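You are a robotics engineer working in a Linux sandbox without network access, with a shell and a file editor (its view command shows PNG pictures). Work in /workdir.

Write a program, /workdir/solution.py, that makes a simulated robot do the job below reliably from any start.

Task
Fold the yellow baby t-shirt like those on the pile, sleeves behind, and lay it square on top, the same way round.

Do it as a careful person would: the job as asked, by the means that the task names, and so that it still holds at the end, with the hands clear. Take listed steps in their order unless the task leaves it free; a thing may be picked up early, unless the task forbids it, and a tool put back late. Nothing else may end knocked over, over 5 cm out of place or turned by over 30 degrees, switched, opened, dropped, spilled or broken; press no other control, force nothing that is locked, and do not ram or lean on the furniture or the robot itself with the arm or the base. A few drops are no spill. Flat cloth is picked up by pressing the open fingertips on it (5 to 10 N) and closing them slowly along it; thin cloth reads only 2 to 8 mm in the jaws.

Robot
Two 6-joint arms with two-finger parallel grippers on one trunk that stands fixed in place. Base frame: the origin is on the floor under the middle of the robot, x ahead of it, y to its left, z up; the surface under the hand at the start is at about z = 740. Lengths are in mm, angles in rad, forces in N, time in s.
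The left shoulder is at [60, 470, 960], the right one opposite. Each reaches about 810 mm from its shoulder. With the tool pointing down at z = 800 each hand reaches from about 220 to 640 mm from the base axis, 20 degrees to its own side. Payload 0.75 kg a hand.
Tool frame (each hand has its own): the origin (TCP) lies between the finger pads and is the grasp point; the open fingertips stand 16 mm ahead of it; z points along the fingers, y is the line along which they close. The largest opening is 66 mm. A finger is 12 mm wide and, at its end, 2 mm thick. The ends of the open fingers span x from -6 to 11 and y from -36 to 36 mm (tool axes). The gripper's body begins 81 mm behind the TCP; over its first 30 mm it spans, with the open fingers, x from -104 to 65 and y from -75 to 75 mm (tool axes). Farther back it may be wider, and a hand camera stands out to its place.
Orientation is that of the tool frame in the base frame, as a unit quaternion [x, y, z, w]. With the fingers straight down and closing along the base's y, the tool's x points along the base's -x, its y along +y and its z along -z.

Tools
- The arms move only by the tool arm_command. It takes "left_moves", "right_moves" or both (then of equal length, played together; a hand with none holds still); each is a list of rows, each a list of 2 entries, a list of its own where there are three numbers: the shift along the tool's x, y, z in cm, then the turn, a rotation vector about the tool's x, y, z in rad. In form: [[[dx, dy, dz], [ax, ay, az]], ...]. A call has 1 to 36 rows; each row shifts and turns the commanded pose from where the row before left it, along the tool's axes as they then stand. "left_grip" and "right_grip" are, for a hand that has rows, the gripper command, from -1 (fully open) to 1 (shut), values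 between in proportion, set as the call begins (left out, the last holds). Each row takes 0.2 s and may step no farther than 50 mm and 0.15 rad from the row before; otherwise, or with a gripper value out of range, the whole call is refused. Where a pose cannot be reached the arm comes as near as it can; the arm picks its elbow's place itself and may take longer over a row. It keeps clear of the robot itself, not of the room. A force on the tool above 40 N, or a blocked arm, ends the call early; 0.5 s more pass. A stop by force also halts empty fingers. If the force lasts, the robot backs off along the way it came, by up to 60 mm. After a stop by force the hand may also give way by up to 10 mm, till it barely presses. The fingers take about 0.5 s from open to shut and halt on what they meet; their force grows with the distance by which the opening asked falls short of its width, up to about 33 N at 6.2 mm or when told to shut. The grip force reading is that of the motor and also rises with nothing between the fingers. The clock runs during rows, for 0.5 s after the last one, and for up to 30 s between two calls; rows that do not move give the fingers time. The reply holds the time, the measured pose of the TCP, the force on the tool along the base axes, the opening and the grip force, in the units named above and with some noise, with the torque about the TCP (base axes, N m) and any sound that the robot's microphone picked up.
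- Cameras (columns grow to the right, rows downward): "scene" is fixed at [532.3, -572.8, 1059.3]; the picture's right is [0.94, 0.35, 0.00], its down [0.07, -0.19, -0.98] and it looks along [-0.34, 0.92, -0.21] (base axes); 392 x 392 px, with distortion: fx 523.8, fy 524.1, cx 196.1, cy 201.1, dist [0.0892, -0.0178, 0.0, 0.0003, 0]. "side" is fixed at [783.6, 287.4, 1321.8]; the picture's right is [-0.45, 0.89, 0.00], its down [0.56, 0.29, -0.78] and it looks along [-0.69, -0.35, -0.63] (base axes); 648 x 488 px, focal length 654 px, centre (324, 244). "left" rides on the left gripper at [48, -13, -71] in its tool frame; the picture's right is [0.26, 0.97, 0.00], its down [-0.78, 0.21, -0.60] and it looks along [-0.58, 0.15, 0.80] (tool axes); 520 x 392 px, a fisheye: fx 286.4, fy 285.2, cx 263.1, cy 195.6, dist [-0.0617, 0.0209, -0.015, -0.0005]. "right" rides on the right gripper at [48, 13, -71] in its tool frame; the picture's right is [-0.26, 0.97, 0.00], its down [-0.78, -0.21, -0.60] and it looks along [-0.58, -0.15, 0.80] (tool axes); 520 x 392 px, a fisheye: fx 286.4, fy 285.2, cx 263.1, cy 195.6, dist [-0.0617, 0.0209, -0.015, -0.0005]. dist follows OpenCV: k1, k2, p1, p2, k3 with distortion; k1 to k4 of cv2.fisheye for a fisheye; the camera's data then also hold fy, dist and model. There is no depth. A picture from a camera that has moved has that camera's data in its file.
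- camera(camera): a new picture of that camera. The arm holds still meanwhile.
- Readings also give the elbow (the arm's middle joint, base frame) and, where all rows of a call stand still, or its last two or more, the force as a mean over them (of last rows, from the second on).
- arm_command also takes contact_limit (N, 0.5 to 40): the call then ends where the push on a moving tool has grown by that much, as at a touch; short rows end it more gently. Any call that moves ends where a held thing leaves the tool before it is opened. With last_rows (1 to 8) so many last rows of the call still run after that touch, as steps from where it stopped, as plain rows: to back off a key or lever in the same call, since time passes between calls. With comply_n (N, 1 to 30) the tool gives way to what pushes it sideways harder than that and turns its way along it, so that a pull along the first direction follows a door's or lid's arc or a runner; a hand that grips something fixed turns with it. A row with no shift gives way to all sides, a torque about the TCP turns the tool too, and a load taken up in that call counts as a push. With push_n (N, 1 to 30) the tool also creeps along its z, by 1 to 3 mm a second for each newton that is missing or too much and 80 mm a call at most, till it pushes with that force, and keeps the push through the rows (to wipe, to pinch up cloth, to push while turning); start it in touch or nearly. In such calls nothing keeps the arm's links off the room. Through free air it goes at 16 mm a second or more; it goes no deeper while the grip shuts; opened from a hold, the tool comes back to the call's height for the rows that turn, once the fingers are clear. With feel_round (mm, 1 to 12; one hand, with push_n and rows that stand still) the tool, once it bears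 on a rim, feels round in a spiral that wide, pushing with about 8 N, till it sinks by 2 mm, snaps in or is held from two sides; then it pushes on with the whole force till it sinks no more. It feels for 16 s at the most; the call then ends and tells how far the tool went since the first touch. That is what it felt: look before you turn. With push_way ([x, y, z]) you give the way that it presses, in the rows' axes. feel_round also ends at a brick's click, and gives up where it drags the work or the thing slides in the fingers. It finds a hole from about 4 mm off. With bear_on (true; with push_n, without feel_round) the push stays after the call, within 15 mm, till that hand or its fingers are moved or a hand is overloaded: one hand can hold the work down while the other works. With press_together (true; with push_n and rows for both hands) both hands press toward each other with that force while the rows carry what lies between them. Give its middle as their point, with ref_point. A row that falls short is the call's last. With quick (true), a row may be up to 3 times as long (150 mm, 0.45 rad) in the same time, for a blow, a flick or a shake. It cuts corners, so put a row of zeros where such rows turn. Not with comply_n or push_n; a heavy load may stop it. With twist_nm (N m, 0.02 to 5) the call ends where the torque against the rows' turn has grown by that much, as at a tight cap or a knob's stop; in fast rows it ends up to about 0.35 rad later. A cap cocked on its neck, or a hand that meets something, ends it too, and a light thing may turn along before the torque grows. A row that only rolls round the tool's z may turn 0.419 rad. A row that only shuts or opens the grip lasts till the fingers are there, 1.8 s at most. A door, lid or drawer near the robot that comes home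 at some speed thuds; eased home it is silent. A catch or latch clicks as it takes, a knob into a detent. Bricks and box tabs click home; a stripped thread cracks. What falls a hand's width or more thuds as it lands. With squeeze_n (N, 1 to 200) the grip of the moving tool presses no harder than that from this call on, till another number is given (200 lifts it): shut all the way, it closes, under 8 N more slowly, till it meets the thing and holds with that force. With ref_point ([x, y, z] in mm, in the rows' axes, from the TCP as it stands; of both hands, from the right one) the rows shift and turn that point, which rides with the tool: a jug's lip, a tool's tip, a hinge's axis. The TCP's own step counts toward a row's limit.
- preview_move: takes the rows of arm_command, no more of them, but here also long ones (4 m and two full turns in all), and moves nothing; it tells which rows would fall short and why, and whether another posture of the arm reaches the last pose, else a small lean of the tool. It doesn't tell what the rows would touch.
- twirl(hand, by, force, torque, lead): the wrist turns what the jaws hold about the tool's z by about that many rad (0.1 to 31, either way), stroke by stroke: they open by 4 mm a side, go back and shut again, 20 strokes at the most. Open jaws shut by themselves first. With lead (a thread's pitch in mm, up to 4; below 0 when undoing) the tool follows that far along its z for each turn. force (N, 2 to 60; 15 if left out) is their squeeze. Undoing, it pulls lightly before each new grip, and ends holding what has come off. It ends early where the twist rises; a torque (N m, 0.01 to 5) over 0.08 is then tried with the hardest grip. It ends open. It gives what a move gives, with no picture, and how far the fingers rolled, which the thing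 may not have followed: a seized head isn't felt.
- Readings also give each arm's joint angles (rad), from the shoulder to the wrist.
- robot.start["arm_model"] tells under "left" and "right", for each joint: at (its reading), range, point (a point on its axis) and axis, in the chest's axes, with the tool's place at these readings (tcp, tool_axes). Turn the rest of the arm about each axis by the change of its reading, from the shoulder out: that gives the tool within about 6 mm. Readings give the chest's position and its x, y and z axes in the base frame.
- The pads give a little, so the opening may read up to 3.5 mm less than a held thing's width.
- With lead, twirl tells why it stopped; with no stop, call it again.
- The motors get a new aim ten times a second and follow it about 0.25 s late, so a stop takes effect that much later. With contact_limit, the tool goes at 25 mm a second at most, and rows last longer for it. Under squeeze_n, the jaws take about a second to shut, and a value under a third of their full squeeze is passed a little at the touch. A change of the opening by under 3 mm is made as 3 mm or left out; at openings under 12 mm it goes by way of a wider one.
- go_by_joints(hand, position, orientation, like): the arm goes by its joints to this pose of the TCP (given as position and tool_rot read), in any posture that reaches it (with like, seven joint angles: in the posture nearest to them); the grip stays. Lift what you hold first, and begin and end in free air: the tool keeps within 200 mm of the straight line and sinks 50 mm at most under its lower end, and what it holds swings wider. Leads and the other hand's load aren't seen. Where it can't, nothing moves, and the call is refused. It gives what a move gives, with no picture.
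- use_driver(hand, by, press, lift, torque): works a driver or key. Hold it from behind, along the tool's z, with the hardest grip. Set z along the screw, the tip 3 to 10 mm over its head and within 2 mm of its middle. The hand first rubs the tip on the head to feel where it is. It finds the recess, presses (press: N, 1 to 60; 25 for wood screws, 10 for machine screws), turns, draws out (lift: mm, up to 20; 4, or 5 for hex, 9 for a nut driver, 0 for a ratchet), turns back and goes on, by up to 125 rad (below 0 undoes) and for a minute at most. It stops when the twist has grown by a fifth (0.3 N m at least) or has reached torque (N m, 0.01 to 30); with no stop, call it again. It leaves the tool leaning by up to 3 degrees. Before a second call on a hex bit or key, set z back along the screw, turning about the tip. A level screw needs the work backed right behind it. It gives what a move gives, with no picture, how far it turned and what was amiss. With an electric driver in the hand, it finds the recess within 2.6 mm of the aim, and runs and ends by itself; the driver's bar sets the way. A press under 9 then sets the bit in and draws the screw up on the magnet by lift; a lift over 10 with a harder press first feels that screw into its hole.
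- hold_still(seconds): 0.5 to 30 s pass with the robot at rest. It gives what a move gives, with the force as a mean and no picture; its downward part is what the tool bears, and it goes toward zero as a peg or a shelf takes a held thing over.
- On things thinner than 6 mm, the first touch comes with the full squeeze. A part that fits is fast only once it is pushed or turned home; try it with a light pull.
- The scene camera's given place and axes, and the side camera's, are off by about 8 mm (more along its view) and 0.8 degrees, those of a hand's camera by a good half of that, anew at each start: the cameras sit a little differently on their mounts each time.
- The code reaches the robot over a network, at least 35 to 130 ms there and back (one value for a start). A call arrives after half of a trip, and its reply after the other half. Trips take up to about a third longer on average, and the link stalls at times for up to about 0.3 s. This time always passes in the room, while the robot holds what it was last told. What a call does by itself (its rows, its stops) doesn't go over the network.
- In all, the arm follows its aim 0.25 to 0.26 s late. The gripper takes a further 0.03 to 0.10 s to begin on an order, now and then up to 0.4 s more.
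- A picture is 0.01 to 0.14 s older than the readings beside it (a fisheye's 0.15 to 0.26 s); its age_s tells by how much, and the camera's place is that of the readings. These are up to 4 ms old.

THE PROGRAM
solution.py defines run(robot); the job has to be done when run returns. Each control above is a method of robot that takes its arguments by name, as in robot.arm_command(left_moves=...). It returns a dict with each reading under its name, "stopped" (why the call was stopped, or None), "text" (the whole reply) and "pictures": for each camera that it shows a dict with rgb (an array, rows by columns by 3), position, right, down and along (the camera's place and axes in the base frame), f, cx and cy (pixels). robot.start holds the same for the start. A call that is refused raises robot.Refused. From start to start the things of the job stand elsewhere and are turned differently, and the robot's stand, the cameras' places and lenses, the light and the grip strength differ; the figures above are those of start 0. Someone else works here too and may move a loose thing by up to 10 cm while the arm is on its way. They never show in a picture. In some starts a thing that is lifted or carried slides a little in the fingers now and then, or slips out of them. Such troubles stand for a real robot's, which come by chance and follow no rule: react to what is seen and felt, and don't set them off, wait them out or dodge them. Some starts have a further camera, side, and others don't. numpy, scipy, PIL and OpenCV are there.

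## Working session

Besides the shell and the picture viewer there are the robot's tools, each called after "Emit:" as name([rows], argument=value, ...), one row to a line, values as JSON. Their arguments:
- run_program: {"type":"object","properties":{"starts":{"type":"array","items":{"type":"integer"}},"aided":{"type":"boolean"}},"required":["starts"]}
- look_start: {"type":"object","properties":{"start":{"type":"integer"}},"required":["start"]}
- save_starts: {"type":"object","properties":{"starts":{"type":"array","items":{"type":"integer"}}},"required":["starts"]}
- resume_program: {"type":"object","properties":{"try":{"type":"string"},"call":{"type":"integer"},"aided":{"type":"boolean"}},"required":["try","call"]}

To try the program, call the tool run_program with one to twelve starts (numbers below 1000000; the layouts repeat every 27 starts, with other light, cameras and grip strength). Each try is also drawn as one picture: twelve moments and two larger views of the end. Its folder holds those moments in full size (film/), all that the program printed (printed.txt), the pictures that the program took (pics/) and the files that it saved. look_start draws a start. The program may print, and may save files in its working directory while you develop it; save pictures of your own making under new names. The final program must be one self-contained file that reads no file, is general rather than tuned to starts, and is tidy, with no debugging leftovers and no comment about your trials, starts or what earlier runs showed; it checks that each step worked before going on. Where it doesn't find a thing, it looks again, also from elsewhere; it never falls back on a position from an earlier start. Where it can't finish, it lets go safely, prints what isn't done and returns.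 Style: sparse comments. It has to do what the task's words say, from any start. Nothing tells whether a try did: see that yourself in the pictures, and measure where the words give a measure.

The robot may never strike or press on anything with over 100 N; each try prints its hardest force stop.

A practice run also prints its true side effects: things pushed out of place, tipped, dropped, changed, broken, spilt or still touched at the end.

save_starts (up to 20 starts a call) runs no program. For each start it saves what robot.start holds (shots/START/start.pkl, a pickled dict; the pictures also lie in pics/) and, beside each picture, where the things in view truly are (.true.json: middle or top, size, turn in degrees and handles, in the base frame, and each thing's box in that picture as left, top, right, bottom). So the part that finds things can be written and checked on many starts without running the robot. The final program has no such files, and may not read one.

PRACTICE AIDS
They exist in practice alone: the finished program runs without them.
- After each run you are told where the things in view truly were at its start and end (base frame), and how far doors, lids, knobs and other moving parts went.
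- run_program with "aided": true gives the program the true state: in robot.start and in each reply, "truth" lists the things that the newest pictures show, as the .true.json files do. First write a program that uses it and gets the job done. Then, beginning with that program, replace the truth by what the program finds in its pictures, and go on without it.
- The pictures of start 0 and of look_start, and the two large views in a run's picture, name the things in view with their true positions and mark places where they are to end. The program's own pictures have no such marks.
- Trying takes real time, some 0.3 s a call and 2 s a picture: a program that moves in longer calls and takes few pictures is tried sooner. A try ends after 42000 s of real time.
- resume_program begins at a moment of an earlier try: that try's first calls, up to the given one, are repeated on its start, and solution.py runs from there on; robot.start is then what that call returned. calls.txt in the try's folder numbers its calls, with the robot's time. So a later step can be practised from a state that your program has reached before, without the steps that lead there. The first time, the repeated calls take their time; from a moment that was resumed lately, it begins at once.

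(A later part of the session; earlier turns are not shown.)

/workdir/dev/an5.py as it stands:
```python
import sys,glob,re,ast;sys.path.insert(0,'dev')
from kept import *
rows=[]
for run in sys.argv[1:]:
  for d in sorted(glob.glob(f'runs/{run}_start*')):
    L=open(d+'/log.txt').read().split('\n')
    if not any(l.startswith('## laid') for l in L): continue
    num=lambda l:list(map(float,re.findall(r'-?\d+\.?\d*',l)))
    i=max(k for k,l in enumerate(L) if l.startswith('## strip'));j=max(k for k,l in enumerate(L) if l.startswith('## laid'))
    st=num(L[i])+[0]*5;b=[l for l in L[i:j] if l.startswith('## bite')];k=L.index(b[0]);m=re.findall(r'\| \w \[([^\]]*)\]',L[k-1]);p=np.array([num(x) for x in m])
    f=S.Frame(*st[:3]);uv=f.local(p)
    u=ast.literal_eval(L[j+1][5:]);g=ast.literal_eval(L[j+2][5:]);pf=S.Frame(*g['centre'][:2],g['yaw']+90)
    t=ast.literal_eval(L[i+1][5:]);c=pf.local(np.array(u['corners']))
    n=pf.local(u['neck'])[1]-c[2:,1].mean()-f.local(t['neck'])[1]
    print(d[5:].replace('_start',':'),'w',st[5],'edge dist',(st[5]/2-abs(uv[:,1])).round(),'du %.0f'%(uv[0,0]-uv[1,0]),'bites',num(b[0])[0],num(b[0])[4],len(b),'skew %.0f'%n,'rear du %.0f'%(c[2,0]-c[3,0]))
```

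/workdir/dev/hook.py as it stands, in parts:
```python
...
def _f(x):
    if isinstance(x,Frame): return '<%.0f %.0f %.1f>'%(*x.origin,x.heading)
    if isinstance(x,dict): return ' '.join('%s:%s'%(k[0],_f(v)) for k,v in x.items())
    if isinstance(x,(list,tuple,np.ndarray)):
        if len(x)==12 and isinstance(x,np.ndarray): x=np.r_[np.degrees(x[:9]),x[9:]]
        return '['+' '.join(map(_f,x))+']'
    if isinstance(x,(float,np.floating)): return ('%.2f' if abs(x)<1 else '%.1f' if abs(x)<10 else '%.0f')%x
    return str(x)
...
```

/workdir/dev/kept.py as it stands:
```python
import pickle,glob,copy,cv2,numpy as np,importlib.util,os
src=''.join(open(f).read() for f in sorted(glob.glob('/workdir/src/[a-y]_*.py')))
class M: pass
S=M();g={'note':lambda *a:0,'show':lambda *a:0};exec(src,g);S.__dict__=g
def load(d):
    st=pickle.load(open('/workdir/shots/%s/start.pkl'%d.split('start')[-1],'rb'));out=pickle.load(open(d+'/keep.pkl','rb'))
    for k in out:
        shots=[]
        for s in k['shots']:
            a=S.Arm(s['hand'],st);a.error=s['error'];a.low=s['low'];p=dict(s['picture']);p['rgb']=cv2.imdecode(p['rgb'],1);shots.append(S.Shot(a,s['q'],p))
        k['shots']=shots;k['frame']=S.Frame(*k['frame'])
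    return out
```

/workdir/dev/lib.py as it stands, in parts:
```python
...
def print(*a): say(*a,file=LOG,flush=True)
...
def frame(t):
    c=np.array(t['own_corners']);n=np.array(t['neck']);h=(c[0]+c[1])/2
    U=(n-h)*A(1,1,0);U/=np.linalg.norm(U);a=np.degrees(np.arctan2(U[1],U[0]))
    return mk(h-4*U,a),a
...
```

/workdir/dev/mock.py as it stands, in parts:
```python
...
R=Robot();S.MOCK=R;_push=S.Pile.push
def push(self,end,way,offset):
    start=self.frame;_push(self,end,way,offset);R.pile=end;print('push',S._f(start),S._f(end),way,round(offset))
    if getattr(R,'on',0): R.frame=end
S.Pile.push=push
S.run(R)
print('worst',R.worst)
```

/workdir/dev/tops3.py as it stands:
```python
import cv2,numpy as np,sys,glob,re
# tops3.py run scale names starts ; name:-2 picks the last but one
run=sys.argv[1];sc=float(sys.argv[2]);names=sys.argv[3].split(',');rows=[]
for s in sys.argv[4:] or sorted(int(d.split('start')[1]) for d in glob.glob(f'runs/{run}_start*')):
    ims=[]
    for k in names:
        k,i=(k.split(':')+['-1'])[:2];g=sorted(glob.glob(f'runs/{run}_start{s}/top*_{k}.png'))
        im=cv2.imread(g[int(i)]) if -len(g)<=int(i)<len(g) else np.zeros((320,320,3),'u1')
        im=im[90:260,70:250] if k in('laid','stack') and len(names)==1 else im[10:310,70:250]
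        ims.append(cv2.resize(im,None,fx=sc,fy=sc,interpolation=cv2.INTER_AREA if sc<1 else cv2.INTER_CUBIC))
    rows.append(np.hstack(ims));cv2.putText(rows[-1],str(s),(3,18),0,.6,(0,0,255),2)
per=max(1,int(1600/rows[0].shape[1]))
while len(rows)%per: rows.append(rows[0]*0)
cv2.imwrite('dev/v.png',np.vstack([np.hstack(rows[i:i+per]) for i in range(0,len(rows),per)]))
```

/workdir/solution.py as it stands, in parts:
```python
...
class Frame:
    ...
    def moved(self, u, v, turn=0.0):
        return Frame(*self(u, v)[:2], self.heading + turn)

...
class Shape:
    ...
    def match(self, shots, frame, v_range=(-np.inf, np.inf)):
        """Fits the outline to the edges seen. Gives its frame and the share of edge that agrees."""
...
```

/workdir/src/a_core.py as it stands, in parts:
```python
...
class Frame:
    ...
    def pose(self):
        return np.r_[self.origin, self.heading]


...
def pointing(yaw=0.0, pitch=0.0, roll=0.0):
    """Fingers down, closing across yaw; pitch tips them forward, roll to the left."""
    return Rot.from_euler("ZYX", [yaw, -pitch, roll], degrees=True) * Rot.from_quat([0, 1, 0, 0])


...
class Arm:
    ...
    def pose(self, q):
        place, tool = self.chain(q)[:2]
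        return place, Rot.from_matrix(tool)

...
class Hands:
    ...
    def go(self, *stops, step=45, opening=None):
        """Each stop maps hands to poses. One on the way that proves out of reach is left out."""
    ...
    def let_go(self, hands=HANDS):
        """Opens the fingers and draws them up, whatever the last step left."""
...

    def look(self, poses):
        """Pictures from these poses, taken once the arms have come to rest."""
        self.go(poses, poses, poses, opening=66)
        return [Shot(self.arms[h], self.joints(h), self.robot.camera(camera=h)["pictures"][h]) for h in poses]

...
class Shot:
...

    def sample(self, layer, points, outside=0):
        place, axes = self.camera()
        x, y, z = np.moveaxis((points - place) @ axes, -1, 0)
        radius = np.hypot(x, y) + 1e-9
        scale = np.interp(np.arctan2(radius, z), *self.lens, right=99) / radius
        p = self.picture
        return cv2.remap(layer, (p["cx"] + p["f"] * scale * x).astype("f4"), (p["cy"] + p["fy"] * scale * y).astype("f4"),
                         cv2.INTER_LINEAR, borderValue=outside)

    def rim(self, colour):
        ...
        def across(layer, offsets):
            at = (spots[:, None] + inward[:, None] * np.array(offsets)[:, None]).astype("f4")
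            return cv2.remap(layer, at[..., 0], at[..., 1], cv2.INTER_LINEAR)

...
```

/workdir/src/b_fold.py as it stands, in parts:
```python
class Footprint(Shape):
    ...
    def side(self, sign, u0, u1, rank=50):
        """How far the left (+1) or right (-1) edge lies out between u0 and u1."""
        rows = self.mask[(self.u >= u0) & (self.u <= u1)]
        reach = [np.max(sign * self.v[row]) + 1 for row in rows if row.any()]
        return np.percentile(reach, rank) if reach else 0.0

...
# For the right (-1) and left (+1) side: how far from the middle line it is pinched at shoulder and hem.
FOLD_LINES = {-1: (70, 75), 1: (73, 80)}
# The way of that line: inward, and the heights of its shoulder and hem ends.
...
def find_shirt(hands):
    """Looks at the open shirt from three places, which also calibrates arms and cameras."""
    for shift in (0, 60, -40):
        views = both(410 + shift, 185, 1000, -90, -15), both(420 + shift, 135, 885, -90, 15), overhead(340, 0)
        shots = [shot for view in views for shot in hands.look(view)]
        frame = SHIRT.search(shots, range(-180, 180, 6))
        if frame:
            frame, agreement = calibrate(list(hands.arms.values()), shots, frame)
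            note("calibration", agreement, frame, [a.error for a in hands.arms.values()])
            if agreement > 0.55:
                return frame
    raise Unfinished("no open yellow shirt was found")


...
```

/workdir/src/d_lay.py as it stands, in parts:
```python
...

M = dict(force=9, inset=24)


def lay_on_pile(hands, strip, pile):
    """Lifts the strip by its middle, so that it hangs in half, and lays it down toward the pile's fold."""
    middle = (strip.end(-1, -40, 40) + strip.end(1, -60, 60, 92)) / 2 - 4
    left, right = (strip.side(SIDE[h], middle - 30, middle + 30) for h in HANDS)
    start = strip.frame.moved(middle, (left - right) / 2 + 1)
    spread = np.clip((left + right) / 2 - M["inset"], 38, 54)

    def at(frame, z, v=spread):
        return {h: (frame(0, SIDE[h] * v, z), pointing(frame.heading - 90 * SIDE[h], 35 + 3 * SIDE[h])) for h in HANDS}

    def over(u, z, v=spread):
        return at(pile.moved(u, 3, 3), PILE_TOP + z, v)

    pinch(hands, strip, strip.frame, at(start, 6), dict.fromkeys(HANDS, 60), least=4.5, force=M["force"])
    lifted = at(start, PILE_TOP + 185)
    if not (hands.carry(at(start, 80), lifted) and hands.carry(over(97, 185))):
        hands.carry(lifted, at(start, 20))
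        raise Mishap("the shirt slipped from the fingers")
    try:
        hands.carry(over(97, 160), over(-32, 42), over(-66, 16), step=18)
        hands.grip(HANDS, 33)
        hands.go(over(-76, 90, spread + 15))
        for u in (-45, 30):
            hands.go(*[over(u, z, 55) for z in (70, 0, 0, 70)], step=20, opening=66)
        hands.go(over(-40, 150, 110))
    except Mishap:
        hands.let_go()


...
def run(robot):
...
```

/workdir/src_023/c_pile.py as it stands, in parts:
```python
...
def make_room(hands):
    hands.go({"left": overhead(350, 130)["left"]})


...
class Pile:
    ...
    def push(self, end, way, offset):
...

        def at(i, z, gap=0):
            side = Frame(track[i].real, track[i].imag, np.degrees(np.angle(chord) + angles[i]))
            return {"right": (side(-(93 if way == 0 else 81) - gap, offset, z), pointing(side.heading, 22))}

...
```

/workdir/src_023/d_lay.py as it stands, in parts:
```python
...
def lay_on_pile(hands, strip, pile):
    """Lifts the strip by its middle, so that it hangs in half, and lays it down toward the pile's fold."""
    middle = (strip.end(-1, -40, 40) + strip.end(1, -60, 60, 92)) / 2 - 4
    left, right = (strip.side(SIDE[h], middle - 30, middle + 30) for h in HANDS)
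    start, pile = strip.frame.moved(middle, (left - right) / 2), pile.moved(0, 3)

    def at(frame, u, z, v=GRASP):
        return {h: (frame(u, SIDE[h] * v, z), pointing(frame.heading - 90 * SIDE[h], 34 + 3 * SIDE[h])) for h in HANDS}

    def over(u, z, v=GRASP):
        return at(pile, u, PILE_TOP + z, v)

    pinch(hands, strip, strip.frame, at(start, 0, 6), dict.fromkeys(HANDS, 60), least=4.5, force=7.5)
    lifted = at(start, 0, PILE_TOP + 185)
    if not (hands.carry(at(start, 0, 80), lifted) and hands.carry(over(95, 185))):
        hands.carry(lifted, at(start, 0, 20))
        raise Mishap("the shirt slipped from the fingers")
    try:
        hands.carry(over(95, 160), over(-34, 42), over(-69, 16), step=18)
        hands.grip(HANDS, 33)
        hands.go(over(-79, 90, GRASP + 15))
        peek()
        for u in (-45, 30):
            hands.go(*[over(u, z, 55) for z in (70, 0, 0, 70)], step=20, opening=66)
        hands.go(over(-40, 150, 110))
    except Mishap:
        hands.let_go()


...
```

Emit:
run_program(starts=[96,97,98,99,100,101,102,103,104,105,106,107], aided=true)

```text
start 96: the program ran to its end; ended at 169 s after 105 calls; force stops 0; side effects: none; picture: runs/030_start96/film.png
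truly, at the start (base frame, mm): baby t-shirt middle [438.0, 43.0, 742.0], its own corners (two of the hem, then the upper outer ends) [[295.0, 218.0, 742.0], [229.0, -43.0, 744.0], [472.0, -181.0, 743.0], [574.0, 224.0, 743.0]], the middle of its top edge [595.0, 4.0, 742.0], 100% lying open; folded baby t-shirt middle [381.0, -260.0, 770.0], turned -109.0 degrees; folded baby t-shirt middle [375.0, -273.0, 750.0], turned -112.0 degrees
truly, at the end (base frame, mm): baby t-shirt middle [378.0, -261.0, 794.0], its own corners (two of the hem, then the upper outer ends) [[466.0, -238.0, 786.0], [408.0, -310.0, 786.0], [423.0, -272.0, 785.0], [418.0, -305.0, 796.0]], the middle of its top edge [462.0, -287.0, 777.0], 29% lying open; folded baby t-shirt middle [374.0, -259.0, 770.0], turned -113.0 degrees; folded baby t-shirt middle [370.0, -266.0, 750.0], turned -113.0 degrees
strip <280 92 -9.5> [128 126 132 140 146]
laid -85 91 [[70 73 79 77] [67 73 79 83]]
The shirt lies folded on the pile, within 6 mm of its edges and size.
time 168.4

start 97: the program ran to its end; ended at 182 s after 109 calls; force stops 0; side effects: none; picture: runs/030_start97/film.png
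truly, at the start (base frame, mm): baby t-shirt middle [416.0, -45.0, 742.0], its own corners (two of the hem, then the upper outer ends) [[201.0, 24.0, 742.0], [288.0, -231.0, 744.0], [567.0, -214.0, 743.0], [432.0, 181.0, 743.0]], the middle of its top edge [569.0, 7.0, 742.0], 100% lying open; folded baby t-shirt middle [421.0, -414.0, 770.0], turned -111.0 degrees; folded baby t-shirt middle [415.0, -426.0, 750.0], turned -113.0 degrees
truly, at the end (base frame, mm): baby t-shirt middle [415.0, -416.0, 794.0], its own corners (two of the hem, then the upper outer ends) [[508.0, -363.0, 772.0], [437.0, -493.0, 787.0], [447.0, -441.0, 788.0], [448.0, -466.0, 801.0]], the middle of its top edge [500.0, -450.0, 780.0], 30% lying open; folded baby t-shirt middle [415.0, -418.0, 770.0], turned -116.0 degrees; folded baby t-shirt middle [414.0, -421.0, 750.0], turned -116.0 degrees; rubber duck middle [750.0, -510.0, 778.0], turned -125.0 degrees
strip <271 57 -4.8> [149 136 134 132 138]
laid -91 89 [[71 79 87 81] [71 71 81 81]]
The shirt lies folded on the pile, within 10 mm of its edges and size.
time 181.3

start 98: the program ran to its end; ended at 209 s after 128 calls; force stops 0; side effects: none; picture: runs/030_start98/film.png
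truly, at the start (base frame, mm): baby t-shirt middle [397.0, -93.0, 742.0], its own corners (two of the hem, then the upper outer ends) [[211.0, 37.0, 742.0], [218.0, -232.0, 744.0], [489.0, -300.0, 743.0], [479.0, 118.0, 743.0]], the middle of its top edge [557.0, -89.0, 742.0], 100% lying open; folded baby t-shirt middle [390.0, -401.0, 770.0], turned -51.0 degrees; folded baby t-shirt middle [391.0, -411.0, 750.0], turned -54.0 degrees
truly, at the end (base frame, mm): baby t-shirt middle [380.0, -404.0, 796.0], its own corners (two of the hem, then the upper outer ends) [[394.0, -365.0, 789.0], [462.0, -401.0, 785.0], [398.0, -351.0, 782.0], [442.0, -392.0, 797.0]], the middle of its top edge [457.0, -347.0, 782.0], 29% lying open; folded baby t-shirt middle [386.0, -395.0, 770.0], turned -55.0 degrees; folded baby t-shirt middle [385.0, -400.0, 750.0], turned -57.0 degrees
strip <283 57 -5.1> [135 130 126 132 136]
laid -95 85 [[73 73 81 81] [69 71 75 81]]
The shirt lies folded on the pile, within 10 mm of its edges and size.
time 208.7

start 99: the program ran to its end; ended at 188 s after 115 calls; force stops 0; side effects: none; picture: runs/030_start99/film.png
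truly, at the start (base frame, mm): baby t-shirt middle [406.0, 21.0, 742.0], its own corners (two of the hem, then the upper outer ends) [[194.0, 100.0, 742.0], [269.0, -159.0, 744.0], [549.0, -156.0, 743.0], [433.0, 246.0, 743.0]], the middle of its top edge [561.0, 66.0, 742.0], 100% lying open; folded baby t-shirt middle [462.0, -306.0, 770.0], turned -66.0 degrees; folded baby t-shirt middle [463.0, -309.0, 750.0], turned -68.0 degrees; pack of baby wipes middle [730.0, 430.0, 766.0], turned -96.0 degrees
truly, at the end (base frame, mm): baby t-shirt middle [451.0, -309.0, 793.0], its own corners (two of the hem, then the upper outer ends) [[492.0, -241.0, 798.0], [527.0, -338.0, 787.0], [492.0, -281.0, 786.0], [509.0, -309.0, 801.0]], the middle of its top edge [531.0, -271.0, 782.0], 30% lying open; folded baby t-shirt middle [455.0, -311.0, 770.0], turned -71.0 degrees; folded baby t-shirt middle [454.0, -308.0, 750.0], turned -72.0 degrees; rubber duck middle [750.0, -410.0, 778.0], turned -125.0 degrees
strip <285 29 -0.4> [132 134 134 142 154]
laid -89 85 [[75 79 89 93] [69 75 83 87]]
The shirt lies folded on the pile, within 20 mm of its edges and size.
time 187.1

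start 100: the program ran to its end; ended at 191 s after 115 calls; force stops 0; side effects: none; picture: runs/030_start100/film.png
truly, at the start (base frame, mm): baby t-shirt middle [498.0, -95.0, 742.0], its own corners (two of the hem, then the upper outer ends) [[306.0, 27.0, 742.0], [326.0, -242.0, 744.0], [600.0, -297.0, 743.0], [570.0, 120.0, 743.0]], the middle of its top edge [658.0, -83.0, 742.0], 100% lying open; folded baby t-shirt middle [460.0, -364.0, 770.0], turned -109.0 degrees; folded baby t-shirt middle [454.0, -378.0, 750.0], turned -112.0 degrees
truly, at the end (base frame, mm): baby t-shirt middle [454.0, -362.0, 793.0], its own corners (two of the hem, then the upper outer ends) [[544.0, -313.0, 790.0], [503.0, -404.0, 784.0], [524.0, -379.0, 781.0], [495.0, -404.0, 794.0]], the middle of its top edge [534.0, -397.0, 782.0], 29% lying open; folded baby t-shirt middle [456.0, -361.0, 770.0], turned -112.0 degrees; folded baby t-shirt middle [452.0, -369.0, 750.0], turned -111.0 degrees
strip <268 73 -8.3> [122 124 120 130 144]
laid -91 87 [[68 75 81 87] [64 73 83 93]]
The shirt lies folded on the pile, within 13 mm of its edges and size.
time 191.2

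start 101: the program ran to its end; ended at 176 s after 110 calls; force stops 0; side effects: none; picture: runs/030_start101/film.png
truly, at the start (base frame, mm): baby t-shirt middle [457.0, -86.0, 742.0], its own corners (two of the hem, then the upper outer ends) [[244.0, -10.0, 742.0], [322.0, -267.0, 744.0], [602.0, -260.0, 743.0], [480.0, 140.0, 743.0]], the middle of its top edge [611.0, -39.0, 742.0], 100% lying open; folded baby t-shirt middle [518.0, -491.0, 770.0], turned -87.0 degrees; folded baby t-shirt middle [516.0, -499.0, 750.0], turned -90.0 degrees
truly, at the end (base frame, mm): baby t-shirt middle [522.0, -493.0, 794.0], its own corners (two of the hem, then the upper outer ends) [[580.0, -442.0, 789.0], [574.0, -540.0, 783.0], [567.0, -476.0, 784.0], [574.0, -539.0, 794.0]], the middle of its top edge [616.0, -502.0, 773.0], 30% lying open; folded baby t-shirt middle [521.0, -485.0, 770.0], turned -91.0 degrees; folded baby t-shirt middle [519.0, -489.0, 750.0], turned -91.0 degrees
strip <266 49 -0.6> [138 134 128 126 134]
laid -91 93 [[61 69 77 73] [72 81 89 93]]
The shirt lies folded on the pile, within 13 mm of its edges and size.
time 175.3

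start 102: the program ran to its end; ended at 175 s after 116 calls; force stops 0; side effects: none; picture: runs/030_start102/film.png
truly, at the start (base frame, mm): baby t-shirt middle [469.0, 124.0, 742.0], its own corners (two of the hem, then the upper outer ends) [[281.0, 251.0, 742.0], [292.0, -18.0, 744.0], [564.0, -81.0, 743.0], [548.0, 336.0, 743.0]], the middle of its top edge [629.0, 130.0, 742.0], 100% lying open; folded baby t-shirt middle [386.0, -266.0, 770.0], turned -49.0 degrees; folded baby t-shirt middle [387.0, -276.0, 750.0], turned -52.0 degrees; pack of baby wipes middle [780.0, 480.0, 766.0], turned -96.0 degrees
truly, at the end (base frame, mm): baby t-shirt middle [380.0, -267.0, 794.0], its own corners (two of the hem, then the upper outer ends) [[400.0, -172.0, 783.0], [455.0, -289.0, 785.0], [420.0, -241.0, 783.0], [427.0, -216.0, 790.0]], the middle of its top edge [451.0, -212.0, 779.0], 31% lying open; folded baby t-shirt middle [380.0, -268.0, 770.0], turned -59.0 degrees; folded baby t-shirt middle [377.0, -268.0, 750.0], turned -60.0 degrees
strip <279 63 -3.8> [154 146 144 142 142]
laid -91 91 [[71 81 93 103] [71 75 81 81]]
The shirt lies folded on the pile, within 21 mm of its edges and size.
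time 174.6

start 103: the program ran to its end; ended at 197 s after 124 calls; force stops 0; side effects: none; picture: runs/030_start103/film.png
truly, at the start (base frame, mm): baby t-shirt middle [381.0, 123.0, 742.0], its own corners (two of the hem, then the upper outer ends) [[184.0, 237.0, 742.0], [215.0, -31.0, 744.0], [491.0, -74.0, 743.0], [444.0, 341.0, 743.0]], the middle of its top edge [540.0, 142.0, 742.0], 100% lying open; folded baby t-shirt middle [322.0, -308.0, 770.0], turned -75.0 degrees; folded baby t-shirt middle [323.0, -311.0, 750.0], turned -78.0 degrees
truly, at the end (base frame, mm): baby t-shirt middle [320.0, -311.0, 793.0], its own corners (two of the hem, then the upper outer ends) [[374.0, -247.0, 790.0], [385.0, -330.0, 791.0], [380.0, -297.0, 792.0], [377.0, -317.0, 800.0]], the middle of its top edge [412.0, -293.0, 778.0], 31% lying open; folded baby t-shirt middle [322.0, -312.0, 770.0], turned -80.0 degrees; folded baby t-shirt middle [323.0, -308.0, 750.0], turned -80.0 degrees
strip <284 69 -6.3> [131 132 142 148 152]
laid -87 91 [[77 77 83 91] [68 75 83 89]]
The shirt lies folded on the pile, within 13 mm of its edges and size.
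time 197.2

start 104: the program ran to its end; ended at 194 s after 116 calls; force stops 0; side effects: none; picture: runs/030_start104/film.png
truly, at the start (base frame, mm): baby t-shirt middle [480.0, 113.0, 742.0], its own corners (two of the hem, then the upper outer ends) [[300.0, 250.0, 742.0], [295.0, -19.0, 744.0], [564.0, -98.0, 743.0], [571.0, 320.0, 743.0]], the middle of its top edge [640.0, 110.0, 742.0], 100% lying open; folded baby t-shirt middle [417.0, -300.0, 770.0], turned -72.0 degrees; folded baby t-shirt middle [417.0, -303.0, 750.0], turned -74.0 degrees
truly, at the end (base frame, mm): baby t-shirt middle [407.0, -299.0, 794.0], its own corners (two of the hem, then the upper outer ends) [[458.0, -203.0, 781.0], [470.0, -327.0, 786.0], [433.0, -270.0, 785.0], [462.0, -322.0, 802.0]], the middle of its top edge [493.0, -281.0, 782.0], 29% lying open; folded baby t-shirt middle [411.0, -299.0, 770.0], turned -77.0 degrees; folded baby t-shirt middle [411.0, -296.0, 750.0], turned -78.0 degrees
strip <276 55 -6.7> [146 136 138 138 136]
laid -91 85 [[73 79 85 81] [70 73 81 83]]
The shirt lies folded on the pile, within 9 mm of its edges and size.
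time 193.4

start 105: the program ran to its end; ended at 187 s after 116 calls; force stops 0; side effects: none; picture: runs/030_start105/film.png
truly, at the start (base frame, mm): baby t-shirt middle [449.0, -60.0, 742.0], its own corners (two of the hem, then the upper outer ends) [[227.0, -18.0, 742.0], [345.0, -260.0, 744.0], [620.0, -209.0, 743.0], [436.0, 167.0, 743.0]], the middle of its top edge [594.0, 11.0, 742.0], 100% lying open; folded baby t-shirt middle [344.0, -444.0, 770.0], turned -96.0 degrees; folded baby t-shirt middle [339.0, -458.0, 750.0], turned -99.0 degrees
truly, at the end (base frame, mm): baby t-shirt middle [338.0, -442.0, 794.0], its own corners (two of the hem, then the upper outer ends) [[414.0, -422.0, 791.0], [389.0, -464.0, 789.0], [406.0, -447.0, 785.0], [379.0, -489.0, 803.0]], the middle of its top edge [429.0, -450.0, 782.0], 29% lying open; folded baby t-shirt middle [345.0, -440.0, 770.0], turned -102.0 degrees; folded baby t-shirt middle [342.0, -452.0, 750.0], turned -102.0 degrees
strip <274 51 -2.3> [124 124 128 134 150]
laid -93 85 [[67 71 77 81] [67 71 83 91]]
The shirt lies folded on the pile, within 8 mm of its edges and size.
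time 187.1

start 106: the program ran to its end; ended at 188 s after 120 calls; force stops 0; side effects: none; picture: runs/030_start106/film.png
truly, at the start (base frame, mm): baby t-shirt middle [449.0, -59.0, 742.0], its own corners (two of the hem, then the upper outer ends) [[247.0, 42.0, 742.0], [293.0, -223.0, 744.0], [572.0, -250.0, 743.0], [500.0, 161.0, 743.0]], the middle of its top edge [608.0, -32.0, 742.0], 100% lying open; folded baby t-shirt middle [324.0, -404.0, 770.0], turned -100.0 degrees; folded baby t-shirt middle [319.0, -420.0, 750.0], turned -102.0 degrees
truly, at the end (base frame, mm): baby t-shirt middle [313.0, -410.0, 792.0], its own corners (two of the hem, then the upper outer ends) [[383.0, -380.0, 791.0], [357.0, -481.0, 784.0], [377.0, -435.0, 781.0], [373.0, -429.0, 791.0]], the middle of its top edge [402.0, -428.0, 782.0], 32% lying open; folded baby t-shirt middle [319.0, -410.0, 770.0], turned -107.0 degrees; folded baby t-shirt middle [319.0, -416.0, 750.0], turned -105.0 degrees
strip <274 58 -3.5> [124 126 136 144 154]
laid -95 85 [[77 83 93 81] [72 83 95 97]]
The shirt is not folded neatly on the pile: it is 30 mm off the pile's outline.
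time 187.4

start 107: the program ran to its end; ended at 216 s after 129 calls; force stops 0; side effects: none; picture: runs/030_start107/film.png
truly, at the start (base frame, mm): baby t-shirt middle [404.0, -45.0, 742.0], its own corners (two of the hem, then the upper outer ends) [[217.0, 83.0, 742.0], [226.0, -186.0, 744.0], [498.0, -251.0, 743.0], [484.0, 167.0, 743.0]], the middle of its top edge [564.0, -39.0, 742.0], 100% lying open; folded baby t-shirt middle [470.0, -391.0, 770.0], turned -70.0 degrees; folded baby t-shirt middle [470.0, -394.0, 750.0], turned -72.0 degrees
truly, at the end (base frame, mm): baby t-shirt middle [462.0, -398.0, 792.0], its own corners (two of the hem, then the upper outer ends) [[510.0, -341.0, 787.0], [529.0, -429.0, 783.0], [522.0, -388.0, 791.0], [525.0, -358.0, 783.0]], the middle of its top edge [550.0, -375.0, 780.0], 32% lying open; folded baby t-shirt middle [462.0, -399.0, 770.0], turned -76.0 degrees; folded baby t-shirt middle [462.0, -390.0, 750.0], turned -75.0 degrees; rubber duck middle [800.0, -460.0, 778.0], turned -125.0 degrees
strip <273 75 -6.5> [133 140 144 152 156]
laid -87 91 [[79 81 91 71] [75 81 91 93]]
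The shirt lies folded on the pile, within 22 mm of its edges and size.
time 215.4
```

```bash
cd /workdir && python3 dev/an1.py 030 && python3 dev/an5.py 030 && python3 dev/tops3.py 030 2.2 stack
```

```text
030:100 strip own 5,16 11,-4 278,56 274,-7 n -2 | W [132, 148, 164, 180] | laid own 61,79 59,-22 70,9 52,-25 n 85,-4 c 78,-90 62,85 -78,60 -87,-55 top 815.0
030:101 strip own 9,19 9,-24 285,0 271,-42 n -1 | W [133, 150, 166, 166] | laid own 58,44 53,-54 46,8 54,-54 n 95,-16 c 82,-91 86,66 -78,52 -80,-67 top 814.0
030:102 strip own -2,43 12,-37 277,28 273,-8 n 4 | W [142, 156, 174, 184] | laid own 66,74 54,-55 49,4 68,23 n 89,13 c 89,-73 61,104 -74,60 -77,-74 top 812.0
030:103 strip own 9,13 18,-17 273,28 277,-20 n 1 | W [145, 152, 166, 180] | laid own 62,58 58,-28 60,6 54,-14 n 91,6 c 78,-86 64,94 -80,70 -76,-69 top 814.0
030:104 strip own -8,31 10,-28 268,22 263,-28 n 4 | W [143, 152, 166, 164] | laid own 68,84 51,-40 28,24 44,-34 n 82,0 c 77,-78 68,84 -75,66 -81,-69 top 813.0
030:105 strip own 10,6 17,-5 299,-5 282,-42 n 6 | W [134, 142, 160, 172] | laid own 64,32 48,-14 61,6 44,-41 n 84,9 c 62,-93 67,85 -87,57 -81,-65 top 815.0
030:106 strip own 11,6 13,-11 282,38 282,-24 n 4 | W [149, 166, 188, 178] | laid own 51,49 57,-57 63,-7 57,-2 n 83,8 c 66,-96 58,99 -90,62 -82,-61 top 813.0
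030:107 strip own 14,14 14,-18 283,37 294,-2 n 8 | W [154, 162, 182, 164] | laid own 61,45 58,-45 61,-4 72,25 n 91,4 c 71,-97 74,88 -76,69 -77,-74 top 815.0
030:96 strip own -2,18 6,0 271,13 279,-27 n 3 | W [137, 146, 158, 160] | laid own 75,58 51,-32 50,7 59,-25 n 91,10 c 85,-83 77,86 -70,62 -73,-66 top 815.0
030:97 strip own 8,54 13,-17 272,-26 271,-28 n 7 | W [142, 150, 168, 162] | laid own 57,94 53,-56 39,-6 51,-27 n 89,11 c 81,-79 69,92 -78,66 -72,-64 top 815.0
030:98 strip own 16,17 3,-38 253,57 275,-29 n 1 | W [142, 144, 156, 162] | laid own 23,20 58,-49 35,29 47,-30 n 85,-1 c 73,-79 66,83 -82,72 -82,-66 top 821.0
030:99 strip own 0,19 9,-12 272,17 270,-36 n 5 | W [144, 154, 172, 180] | laid own 54,57 59,-48 44,17 52,-14 n 84,15 c 76,-79 69,89 -84,61 -72,-67 top 812.0
030:100 w 120.0 edge dist [22. 21.] du 6 bites 7.0 6.3 1 skew -4 rear du 9
030:101 w 128.0 edge dist [24. 24.] du 3 bites 7.4 6.7 1 skew -7 rear du 3
030:102 w 144.0 edge dist [22. 22.] du 2 bites 4.9 6.1 1 skew 16 rear du 4
030:103 w 142.0 edge dist [24. 24.] du 1 bites 6.8 6.5 1 skew 4 rear du -4
030:104 w 138.0 edge dist [24. 23.] du 2 bites 6.6 7.8 1 skew -3 rear du 7
030:105 w 128.0 edge dist [28. 23.] du 6 bites 7.0 7.4 1 skew 7 rear du -7
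030:106 w 136.0 edge dist [27. 20.] du 2 bites 6.6 4.9 1 skew 3 rear du -8
030:107 w 144.0 edge dist [26. 23.] du 0 bites 6.5 4.7 1 skew -2 rear du 1
030:96 w 132.0 edge dist [26. 19.] du 4 bites 7.7 5.2 1 skew 9 rear du 3
030:97 w 134.0 edge dist [31. 20.] du 5 bites 8.2 6.6 1 skew 3 rear du -5
030:98 w 126.0 edge dist [29. 20.] du 3 bites 4.4 7.2 3 skew -6 rear du 0
030:99 w 134.0 edge dist [23. 21.] du -1 bites 7.0 4.8 1 skew 13 rear du -12
```

View /workdir/dev/v.png

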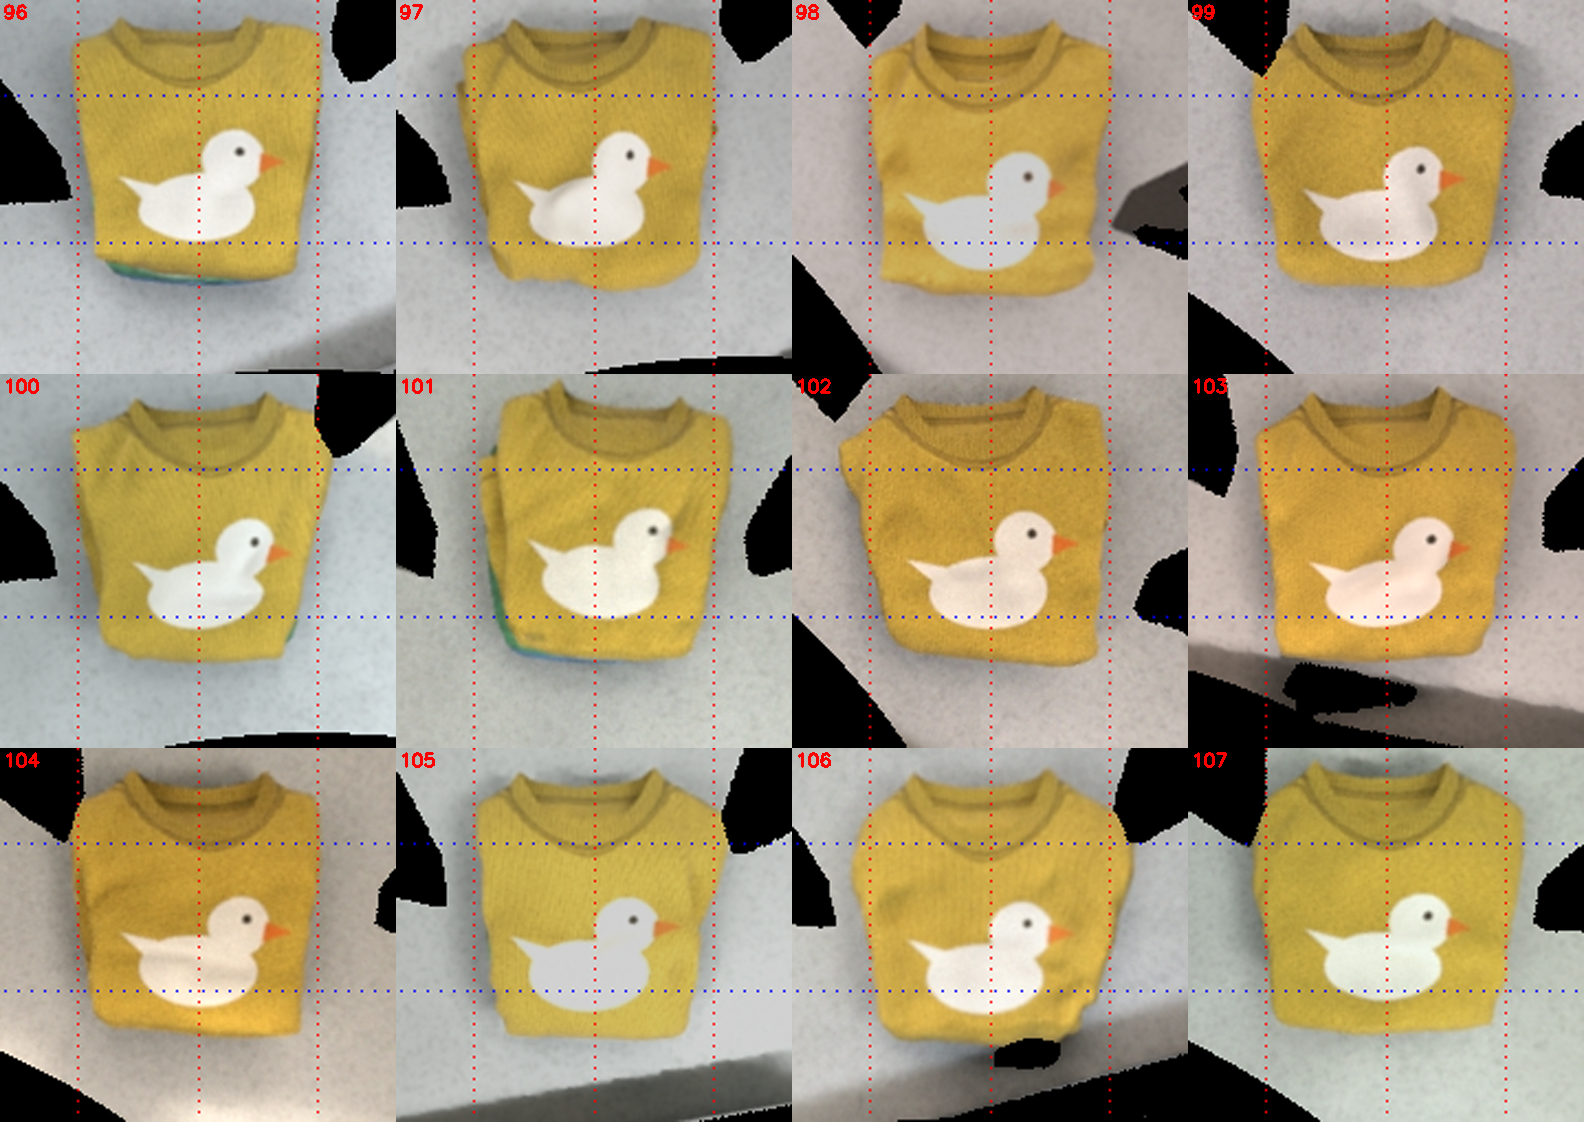

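```bash
cd /workdir && cp -r src src_030 && python3 - <<'E'
def sub(f,a,b):
    s=open(f).read();assert s.count(a)==1,(f,a,s.count(a));open(f,'w').write(s.replace(a,b))
B='src/b_fold.py';D='src/d_lay.py'
sub(B,'{-1: (70, 75), 1: (73, 80)}','{-1: (68, 77), 1: (70, 78)}')
sub(D,'M = dict(force=9, inset=24)\n\n\n','')
sub(D,'M["inset"]','25');sub(D,'M["force"]','9')
sub(D,'(left - right) / 2 + 1)','(left - right) / 2 + 2)')
sub(D,'92)) / 2 - 4','92)) / 2 - 3')
sub(D,'over(97, 185)','over(95, 185)');sub(D,'over(97, 160), over(-32, 42), over(-66, 16)','over(95, 160), over(-33, 42), over(-68, 16)');sub(D,'over(-76, 90','over(-78, 90')
sub(D,'pile.moved(u, 3, 3)','pile.moved(u, 2, 3)')
E
cat > dev/final.py <<'E'
import glob,re
s=''.join(open(f).read() for f in sorted(glob.glob('src/[a-y]_*.py')))
s=''.join(l for l in s.splitlines(True) if not re.match(r'\s+(note|show|peek|hover)\(',l))
open('solution.py','w').write(s)
E
python3 dev/final.py; wc solution.py; python3 -m pyflakes solution.py 2>&1 | head; awk 'length>120' solution.py; grep -c "## calibration" runs/0{17,19,21,23,30}*/log.txt | grep -v ":1$"; grep -h "## calibration" runs/0{17,19,21,23,30}*/log.txt | awk '{print $3}' | sort | head -5 | tr '\n' ' '; grep -h "## pile" runs/0{21,23,30}*/log.txt | awk '{print $3}' | sort | head -5| tr '\n' ' '; grep -h "## again" runs/0{23,30}*/log.txt | awk '{print $3}' | sort | head -5| tr '\n' ' '; grep -h "## stack" runs/0{23,30}*/log.txt | awk '{print $3}' | sort | head -5| tr '\n' ' ';  grep -h "## hover" runs/0{23,30}*/log.txt | awk '{print $4}' | sort | head -5| tr '\n' ' '; grep -c "out of reach" runs/030*/log.txt | grep -v ":0"; grep -h -o "F\[[^]]*\]" runs/030*/log.txt | tr -d 'F[]' | awk '{f=sqrt($1*$1+$2*$2+$3*$3); if(f>m)m=f} END{print "maxF",m}'
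```

```text
  873  5154 41563 solution.py
python3.13: No module named pyflakes
        return cv2.remap(layer, (p["cx"] + p["f"] * scale * x).astype("f4"), (p["cy"] + p["fy"] * scale * y).astype("f4"),
    misses = np.stack(np.meshgrid(5 * steps[np.abs(steps) < 25], 5 * steps, 4 * steps[np.abs(steps) < 15]), -1).reshape(-1, 3)
0.64 0.65 0.66 0.67 0.68 0.64 0.64 0.65 0.65 0.65 0.48 0.52 0.56 0.57 0.57 0.74 0.76 0.77 0.78 0.78 0.27 0.30 0.30 0.31 0.32 maxF 19.5448
```

```bash
cd /workdir && python3 - <<'E'
def sub(f,a,b):
    s=open(f).read();assert s.count(a)==1,(f,a,s.count(a));open(f,'w').write(s.replace(a,b))
A='src/a_core.py';B='src/b_fold.py';C='src/c_pile.py';D='src/d_lay.py'
sub(A,'''        return cv2.remap(layer, (p["cx"] + p["f"] * scale * x).astype("f4"), (p["cy"] + p["fy"] * scale * y).astype("f4"),
                         cv2.INTER_LINEAR, borderValue=outside)
''','''        column, row = p["cx"] + p["f"] * scale * x, p["cy"] + p["fy"] * scale * y
        return cv2.remap(layer, column.astype("f4"), row.astype("f4"), cv2.INTER_LINEAR, borderValue=outside)
''')
sub(C,'''    misses = np.stack(np.meshgrid(5 * steps[np.abs(steps) < 25], 5 * steps, 4 * steps[np.abs(steps) < 15]), -1).reshape(-1, 3)
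''','''    grid = np.meshgrid(5 * steps[np.abs(steps) < 25], 5 * steps, 4 * steps[np.abs(steps) < 15])
    misses = np.stack(grid, -1).reshape(-1, 3)
''')
sub(B,'for shift in (0, 60, -40):','for shift, enough in ((0, 0.55), (60, 0.5), (-40, 0.5), (0, 0.4)):')
sub(B,'if agreement > 0.55:','if agreement > enough:')
s=open('dev/mock.py').read()
s=s.replace("print('push',S._f(start),S._f(end),way,round(offset))","print('push',way,end='; ')")
s=s.replace("S.run(R)\nprint('worst',R.worst)",'''kind,at=(sys.argv[2],int(sys.argv[3])) if len(sys.argv)>2 else (None,0)
_ac=R.arm_command;R.k=0
def ac(**k):
    R.k+=1;hit=R.k==at
    if hit: print('[%s in %s]'%(kind,[f.function for f in __import__('inspect').stack()][2:5]),end=' ')
    if hit and kind in('stop','short','slip'):
        for h in S.HANDS:
            if h+'_moves' in k: k[h+'_moves']=k[h+'_moves'][:(len(k[h+'_moves'])+1)//2];n=len(k[h+'_moves']);hh=h
    if hit and kind=='refuse': raise R.Refused('no')
    r=_ac(**k)
    if hit and kind=='shirt': R.frame=R.frame.moved(30,-80,12)
    if hit and kind=='pile':
        R.pile=R.pile.moved(40,-80,10)
        if getattr(R,'on',0): R.frame=R.pile
    if hit and kind in('stop','slip'): r['stopped']='force'
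    if hit and kind=='slip': R.op['left']=0;r['left_opening']=0
    if hit and kind=='short': r['text']+='\\n%s hand out of reach, approached as far as the arm can: row %d (row %d: x)'%(hh,n,n)
    return r
R.arm_command=ac;home=R.pile
S.run(R)
print('calls',R.k,'worst %.1f'%R.worst,'pile off',(R.pile.pose()-home.pose()).round(),'tips z',[round(R.arms[h].pose(R.q[h])[0][2]) for h in S.HANDS])''')
open('dev/mock.py','w').write(s)
E
python3 dev/final.py; time (for t in "shirt 2" "shirt 4" "shirt 14" "shirt 24" "pile 34" "pile 36" "pile 58" "stop 1" "stop 7" "stop 19" "stop 22" "stop 39" "stop 48" "stop 53" "stop 56" "stop 62" "short 19" "short 49" "slip 47" "refuse 47"; do echo "$t: $(python3 dev/mock.py 13 $t 2>&1 | tail -4 | tr '\n' ' ' | sed 's/The shirt lies folded on the pile, within/OK/; s/ mm of its edges and size.//')"; done)
```

```text
shirt 2: [shirt in ['go', 'look', 'find_shirt']] push 90; OK 8 push -90; calls 66 worst 0.1 pile off [-1.  1.  0.] tips z [1032, 1008] 
shirt 4: [shirt in ['go', 'look', 'approach']] push 90; OK 8 push -90; calls 68 worst 0.1 pile off [-1.  2.  0.] tips z [1032, 1008] 
shirt 14: LIMIT right [ 0.33  0.21  2.66 -2.67  0.13  2.82] [ 331. -390.  752.] LIMIT right [ 0.41  0.24  2.59 -2.    0.14  2.32] [ 345. -378.  752.] LIMIT right [ 0.46  0.27  2.51 -1.5   0.19  1.98] [ 360. -367.  752.] push 0; calls 77 worst 0.1 pile off [9. 2. 0.] tips z [1032, 1008] 
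shirt 24: LIMIT right [ 0.33  0.21  2.66 -2.67  0.13  2.82] [ 331. -390.  752.] LIMIT right [ 0.41  0.24  2.59 -2.    0.14  2.32] [ 345. -378.  752.] LIMIT right [ 0.46  0.27  2.51 -1.5   0.19  1.98] [ 360. -367.  752.] push 0; calls 77 worst 0.1 pile off [9. 2. 0.] tips z [1032, 1008] 
pile 34: [pile in ['go', 'push', 'push']] push 90; OK 8 push -90; calls 63 worst 0.0 pile off [-1.  2.  0.] tips z [1032, 1008] 
pile 36: [pile in ['press', 'push', 'push']] push 90; OK 8 push -90; calls 63 worst 0.0 pile off [-1.  2.  0.] tips z [1032, 1008] 
pile 58: push 90; OK 8 [pile in ['go', 'push', 'push']] push -90; calls 63 worst 0.0 pile off [-1.  2.  0.] tips z [1032, 1008] 
stop 1: [stop in ['go', 'look', 'find_shirt']] The shirt is not folded neatly on the pile: a move was stopped: force. calls 4 worst 0.0 pile off [0. 0. 0.] tips z [1000, 1002] 
stop 7: [stop in ['press', 'pinch', 'slide']] push 90; OK 8 push -90; calls 71 worst 0.0 pile off [-1.  2.  0.] tips z [1032, 1008] 
stop 19: [stop in ['grip', 'fold_side', 'fold_sides']] push 90; OK 8 push -90; calls 65 worst 0.0 pile off [-1.  2.  0.] tips z [1032, 1008] 
stop 22: [stop in ['go', 'look', 'approach']] push 90; OK 8 push -90; calls 68 worst 0.1 pile off [-1.  2.  0.] tips z [1032, 1008] 
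stop 39: push 90; [stop in ['go', 'look', 'find_pile']] OK 8 push -90; calls 70 worst 0.0 pile off [-1.  2.  0.] tips z [1032, 1008] 
stop 48: push 90; [stop in ['go', 'carry', 'lay_on_pile']] OK 8 push -90; calls 64 worst 0.0 pile off [-1.  2.  0.] tips z [1020, 1008] 
stop 53: push 90; [stop in ['go', 'lay_on_pile', 'fold_and_stack']] OK 8 push -90; calls 66 worst 0.0 pile off [-1.  2.  0.] tips z [1020, 1008] 
stop 56: push 90; OK 8 [stop in ['go', 'make_room', 'put_back']] The pile is not back in its place: a move was stopped: force. calls 59 worst 0.0 pile off [-110.  247.   19.] tips z [1032, 1012] 
stop 62: push 90; OK 8 [stop in ['go', 'push', 'push']] push -90; calls 73 worst 0.0 pile off [-1.  2.  0.] tips z [1032, 1008] 
short 19: [short in ['grip', 'fold_side', 'fold_sides']] push 90; OK 8 push -90; calls 63 worst 0.0 pile off [-1.  2.  0.] tips z [1032, 1008] 
short 49: push 90; [short in ['grip', 'lay_on_pile', 'fold_and_stack']] OK 8 push -90; calls 63 worst 0.0 pile off [-1.  2.  0.] tips z [1032, 1008] 
slip 47: push 90; [slip in ['go', 'carry', 'lay_on_pile']] OK 8 push -90; calls 79 worst 0.0 pile off [-1.  2.  0.] tips z [1032, 1008] 
refuse 47: push 90; [refuse in ['go', 'carry', 'lay_on_pile']] The shirt is not folded neatly on the pile: no. push -90; calls 58 worst 0.0 pile off [-1.  2.  0.] tips z [1032, 1008] 
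real	0m58.134s
user	1m0.852s
sys	0m1.573s
```

```bash
cd /workdir && grep -h "## push" runs/0{15,17,19,21,23,30}*/log.txt | awk '{print $6}' | sort | uniq -c | tr '\n' ' '; python3 - <<'E'
def sub(f,a,b):
    s=open(f).read();assert s.count(a)==1,(f,a,s.count(a));open(f,'w').write(s.replace(a,b))
A='src/a_core.py';B='src/b_fold.py';C='src/c_pile.py';D='src/d_lay.py'
sub(A,'''    def look(self, poses):
        """Pictures from these poses, taken once the arms have come to rest."""
        self.go(poses, poses, poses, opening=66)
''','''    def travel(self, poses):
        """Takes the open hands through free air and lets them come to rest."""
        try:
            self.go(poses, poses, poses, opening=66)
        except Mishap:
            self.let_go(poses)
            self.go(poses, poses, poses)

    def look(self, poses):
        self.travel(poses)
''')
sub(C,'hands.go({"left": overhead','hands.travel({"left": overhead')
sub(C,'''
        def at(i, z, gap=0):''','''        half, pitch = (93, 10) if way == 0 else (81, 22)

        def at(i, z, gap=0):''')
sub(C,'side(-(93 if way == 0 else 81) - gap, offset, z), pointing(side.heading, 22))','side(-half - gap, offset, z), pointing(side.heading, pitch))')
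sub(A,'def sample(self, layer, points, outside=0):','def sample(self, layer, points):')
sub(A,', cv2.INTER_LINEAR, borderValue=outside)',', cv2.INTER_LINEAR)')
E
python3 dev/final.py; for t in "shirt 14" "shirt 24" "pile 31" "pile 55" "stop 1" "stop 56"; do echo "$t: $(python3 dev/mock.py 13 $t 2>&1 | tail -6 | tr '\n' ' ' | sed 's/The shirt lies folded on the pile, within/OK/; s/ mm of its edges and size.//')"; done; for s in $(seq 0 26); do python3 dev/mock.py $s 2>&1 | grep -E "LIMIT|PLATF|Error|not " | head -2; done; sed -n '/^# -* folding/,/^def fold_side(/p' solution.py | head -20
```

```text
     61 -90       3 0      60 90 shirt 14: LIMIT right [0.55 0.73 1.04 0.15 1.71 3.32] [ 442. -199.  881.] LIMIT right [0.56 0.71 1.06 0.14 1.71 3.19] [ 437. -198.  887.] LIMIT right [0.57 0.69 1.08 0.14 1.71 3.06] [ 432. -198.  894.] OK 8 push -90; LIMIT right [ 0.32  0.19  2.58 -0.12  0.2   0.25] [ 311. -394.  752.] push 0; calls 77 worst 0.0 pile off [9. 2. 0.] tips z [1032, 1008] 
shirt 24: LIMIT right [0.55 0.73 1.05 0.15 1.71 3.32] [ 442. -200.  881.] LIMIT right [0.56 0.71 1.07 0.14 1.71 3.19] [ 437. -199.  887.] LIMIT right [0.57 0.69 1.08 0.14 1.71 3.06] [ 432. -199.  894.] OK 8 push -90; LIMIT right [ 0.32  0.19  2.58 -0.12  0.2   0.25] [ 311. -394.  752.] push 0; calls 77 worst 0.0 pile off [9. 2. 0.] tips z [1032, 1008] 
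pile 31: [pile in ['go', 'travel', 'make_room']] push 90; OK 8 push -90; calls 64 worst 0.0 pile off [ 25. -84.  10.] tips z [1032, 1008] 
pile 55: push 90; [pile in ['go', 'travel', 'look']] The shirt is not folded neatly on the pile: it is 89 mm off the pile's outline. push -90; push -90; push -90; push -90; push -90; push 90; push -90; push 90; The pile is not back in its place: the pile could not be pushed into place. calls 118 worst 0.0 pile off [-71.   7.   0.] tips z [1032, 1008] 
stop 1: [stop in ['go', 'travel', 'look']] push 90; OK 8 push -90; calls 67 worst 0.0 pile off [-1.  2.  0.] tips z [1032, 1008] 
stop 56: push 90; OK 8 [stop in ['go', 'travel', 'make_room']] push -90; calls 67 worst 0.0 pile off [-1.  2.  0.] tips z [1020, 1008] 
push 90; LIMIT right [0.62 0.92 0.63 0.13 1.75 3.13] [ 483. -133.  888.]
LIMIT right [0.61 0.93 0.64 0.13 1.72 3.25] [ 488. -134.  882.]
# ---------------------------------------------------------------- folding

WORK = Frame(270, 62, -4)
# For the right (-1) and left (+1) side: how far from the middle line it is pinched at shoulder and hem.
FOLD_LINES = {-1: (68, 77), 1: (70, 78)}
# The way of that line: inward, and the heights of its shoulder and hem ends.
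FOLD_PATH = (25, 75, 75), (112, 162, 118), (112, 115, 70), (70, 72, 40), (25, 40, 26), (-15, 10, 8)


def both(x, y, z, yaw, pitch, roll=0):
    return {h: (np.array([x, SIDE[h] * y, z], float), pointing(SIDE[h] * yaw, pitch, SIDE[h] * roll)) for h in HANDS}


def overhead(x=350, y=30):
    return {h: (place + [0, y, 0], rot) for h, (place, rot) in both(x, 125, 1020, 0, -15, -10).items()}


def find_shirt(hands):
    """Looks at the open shirt from three places, which also calibrates arms and cameras."""
    for shift, enough in ((0, 0.55), (60, 0.5), (-40, 0.5), (0, 0.4)):
```

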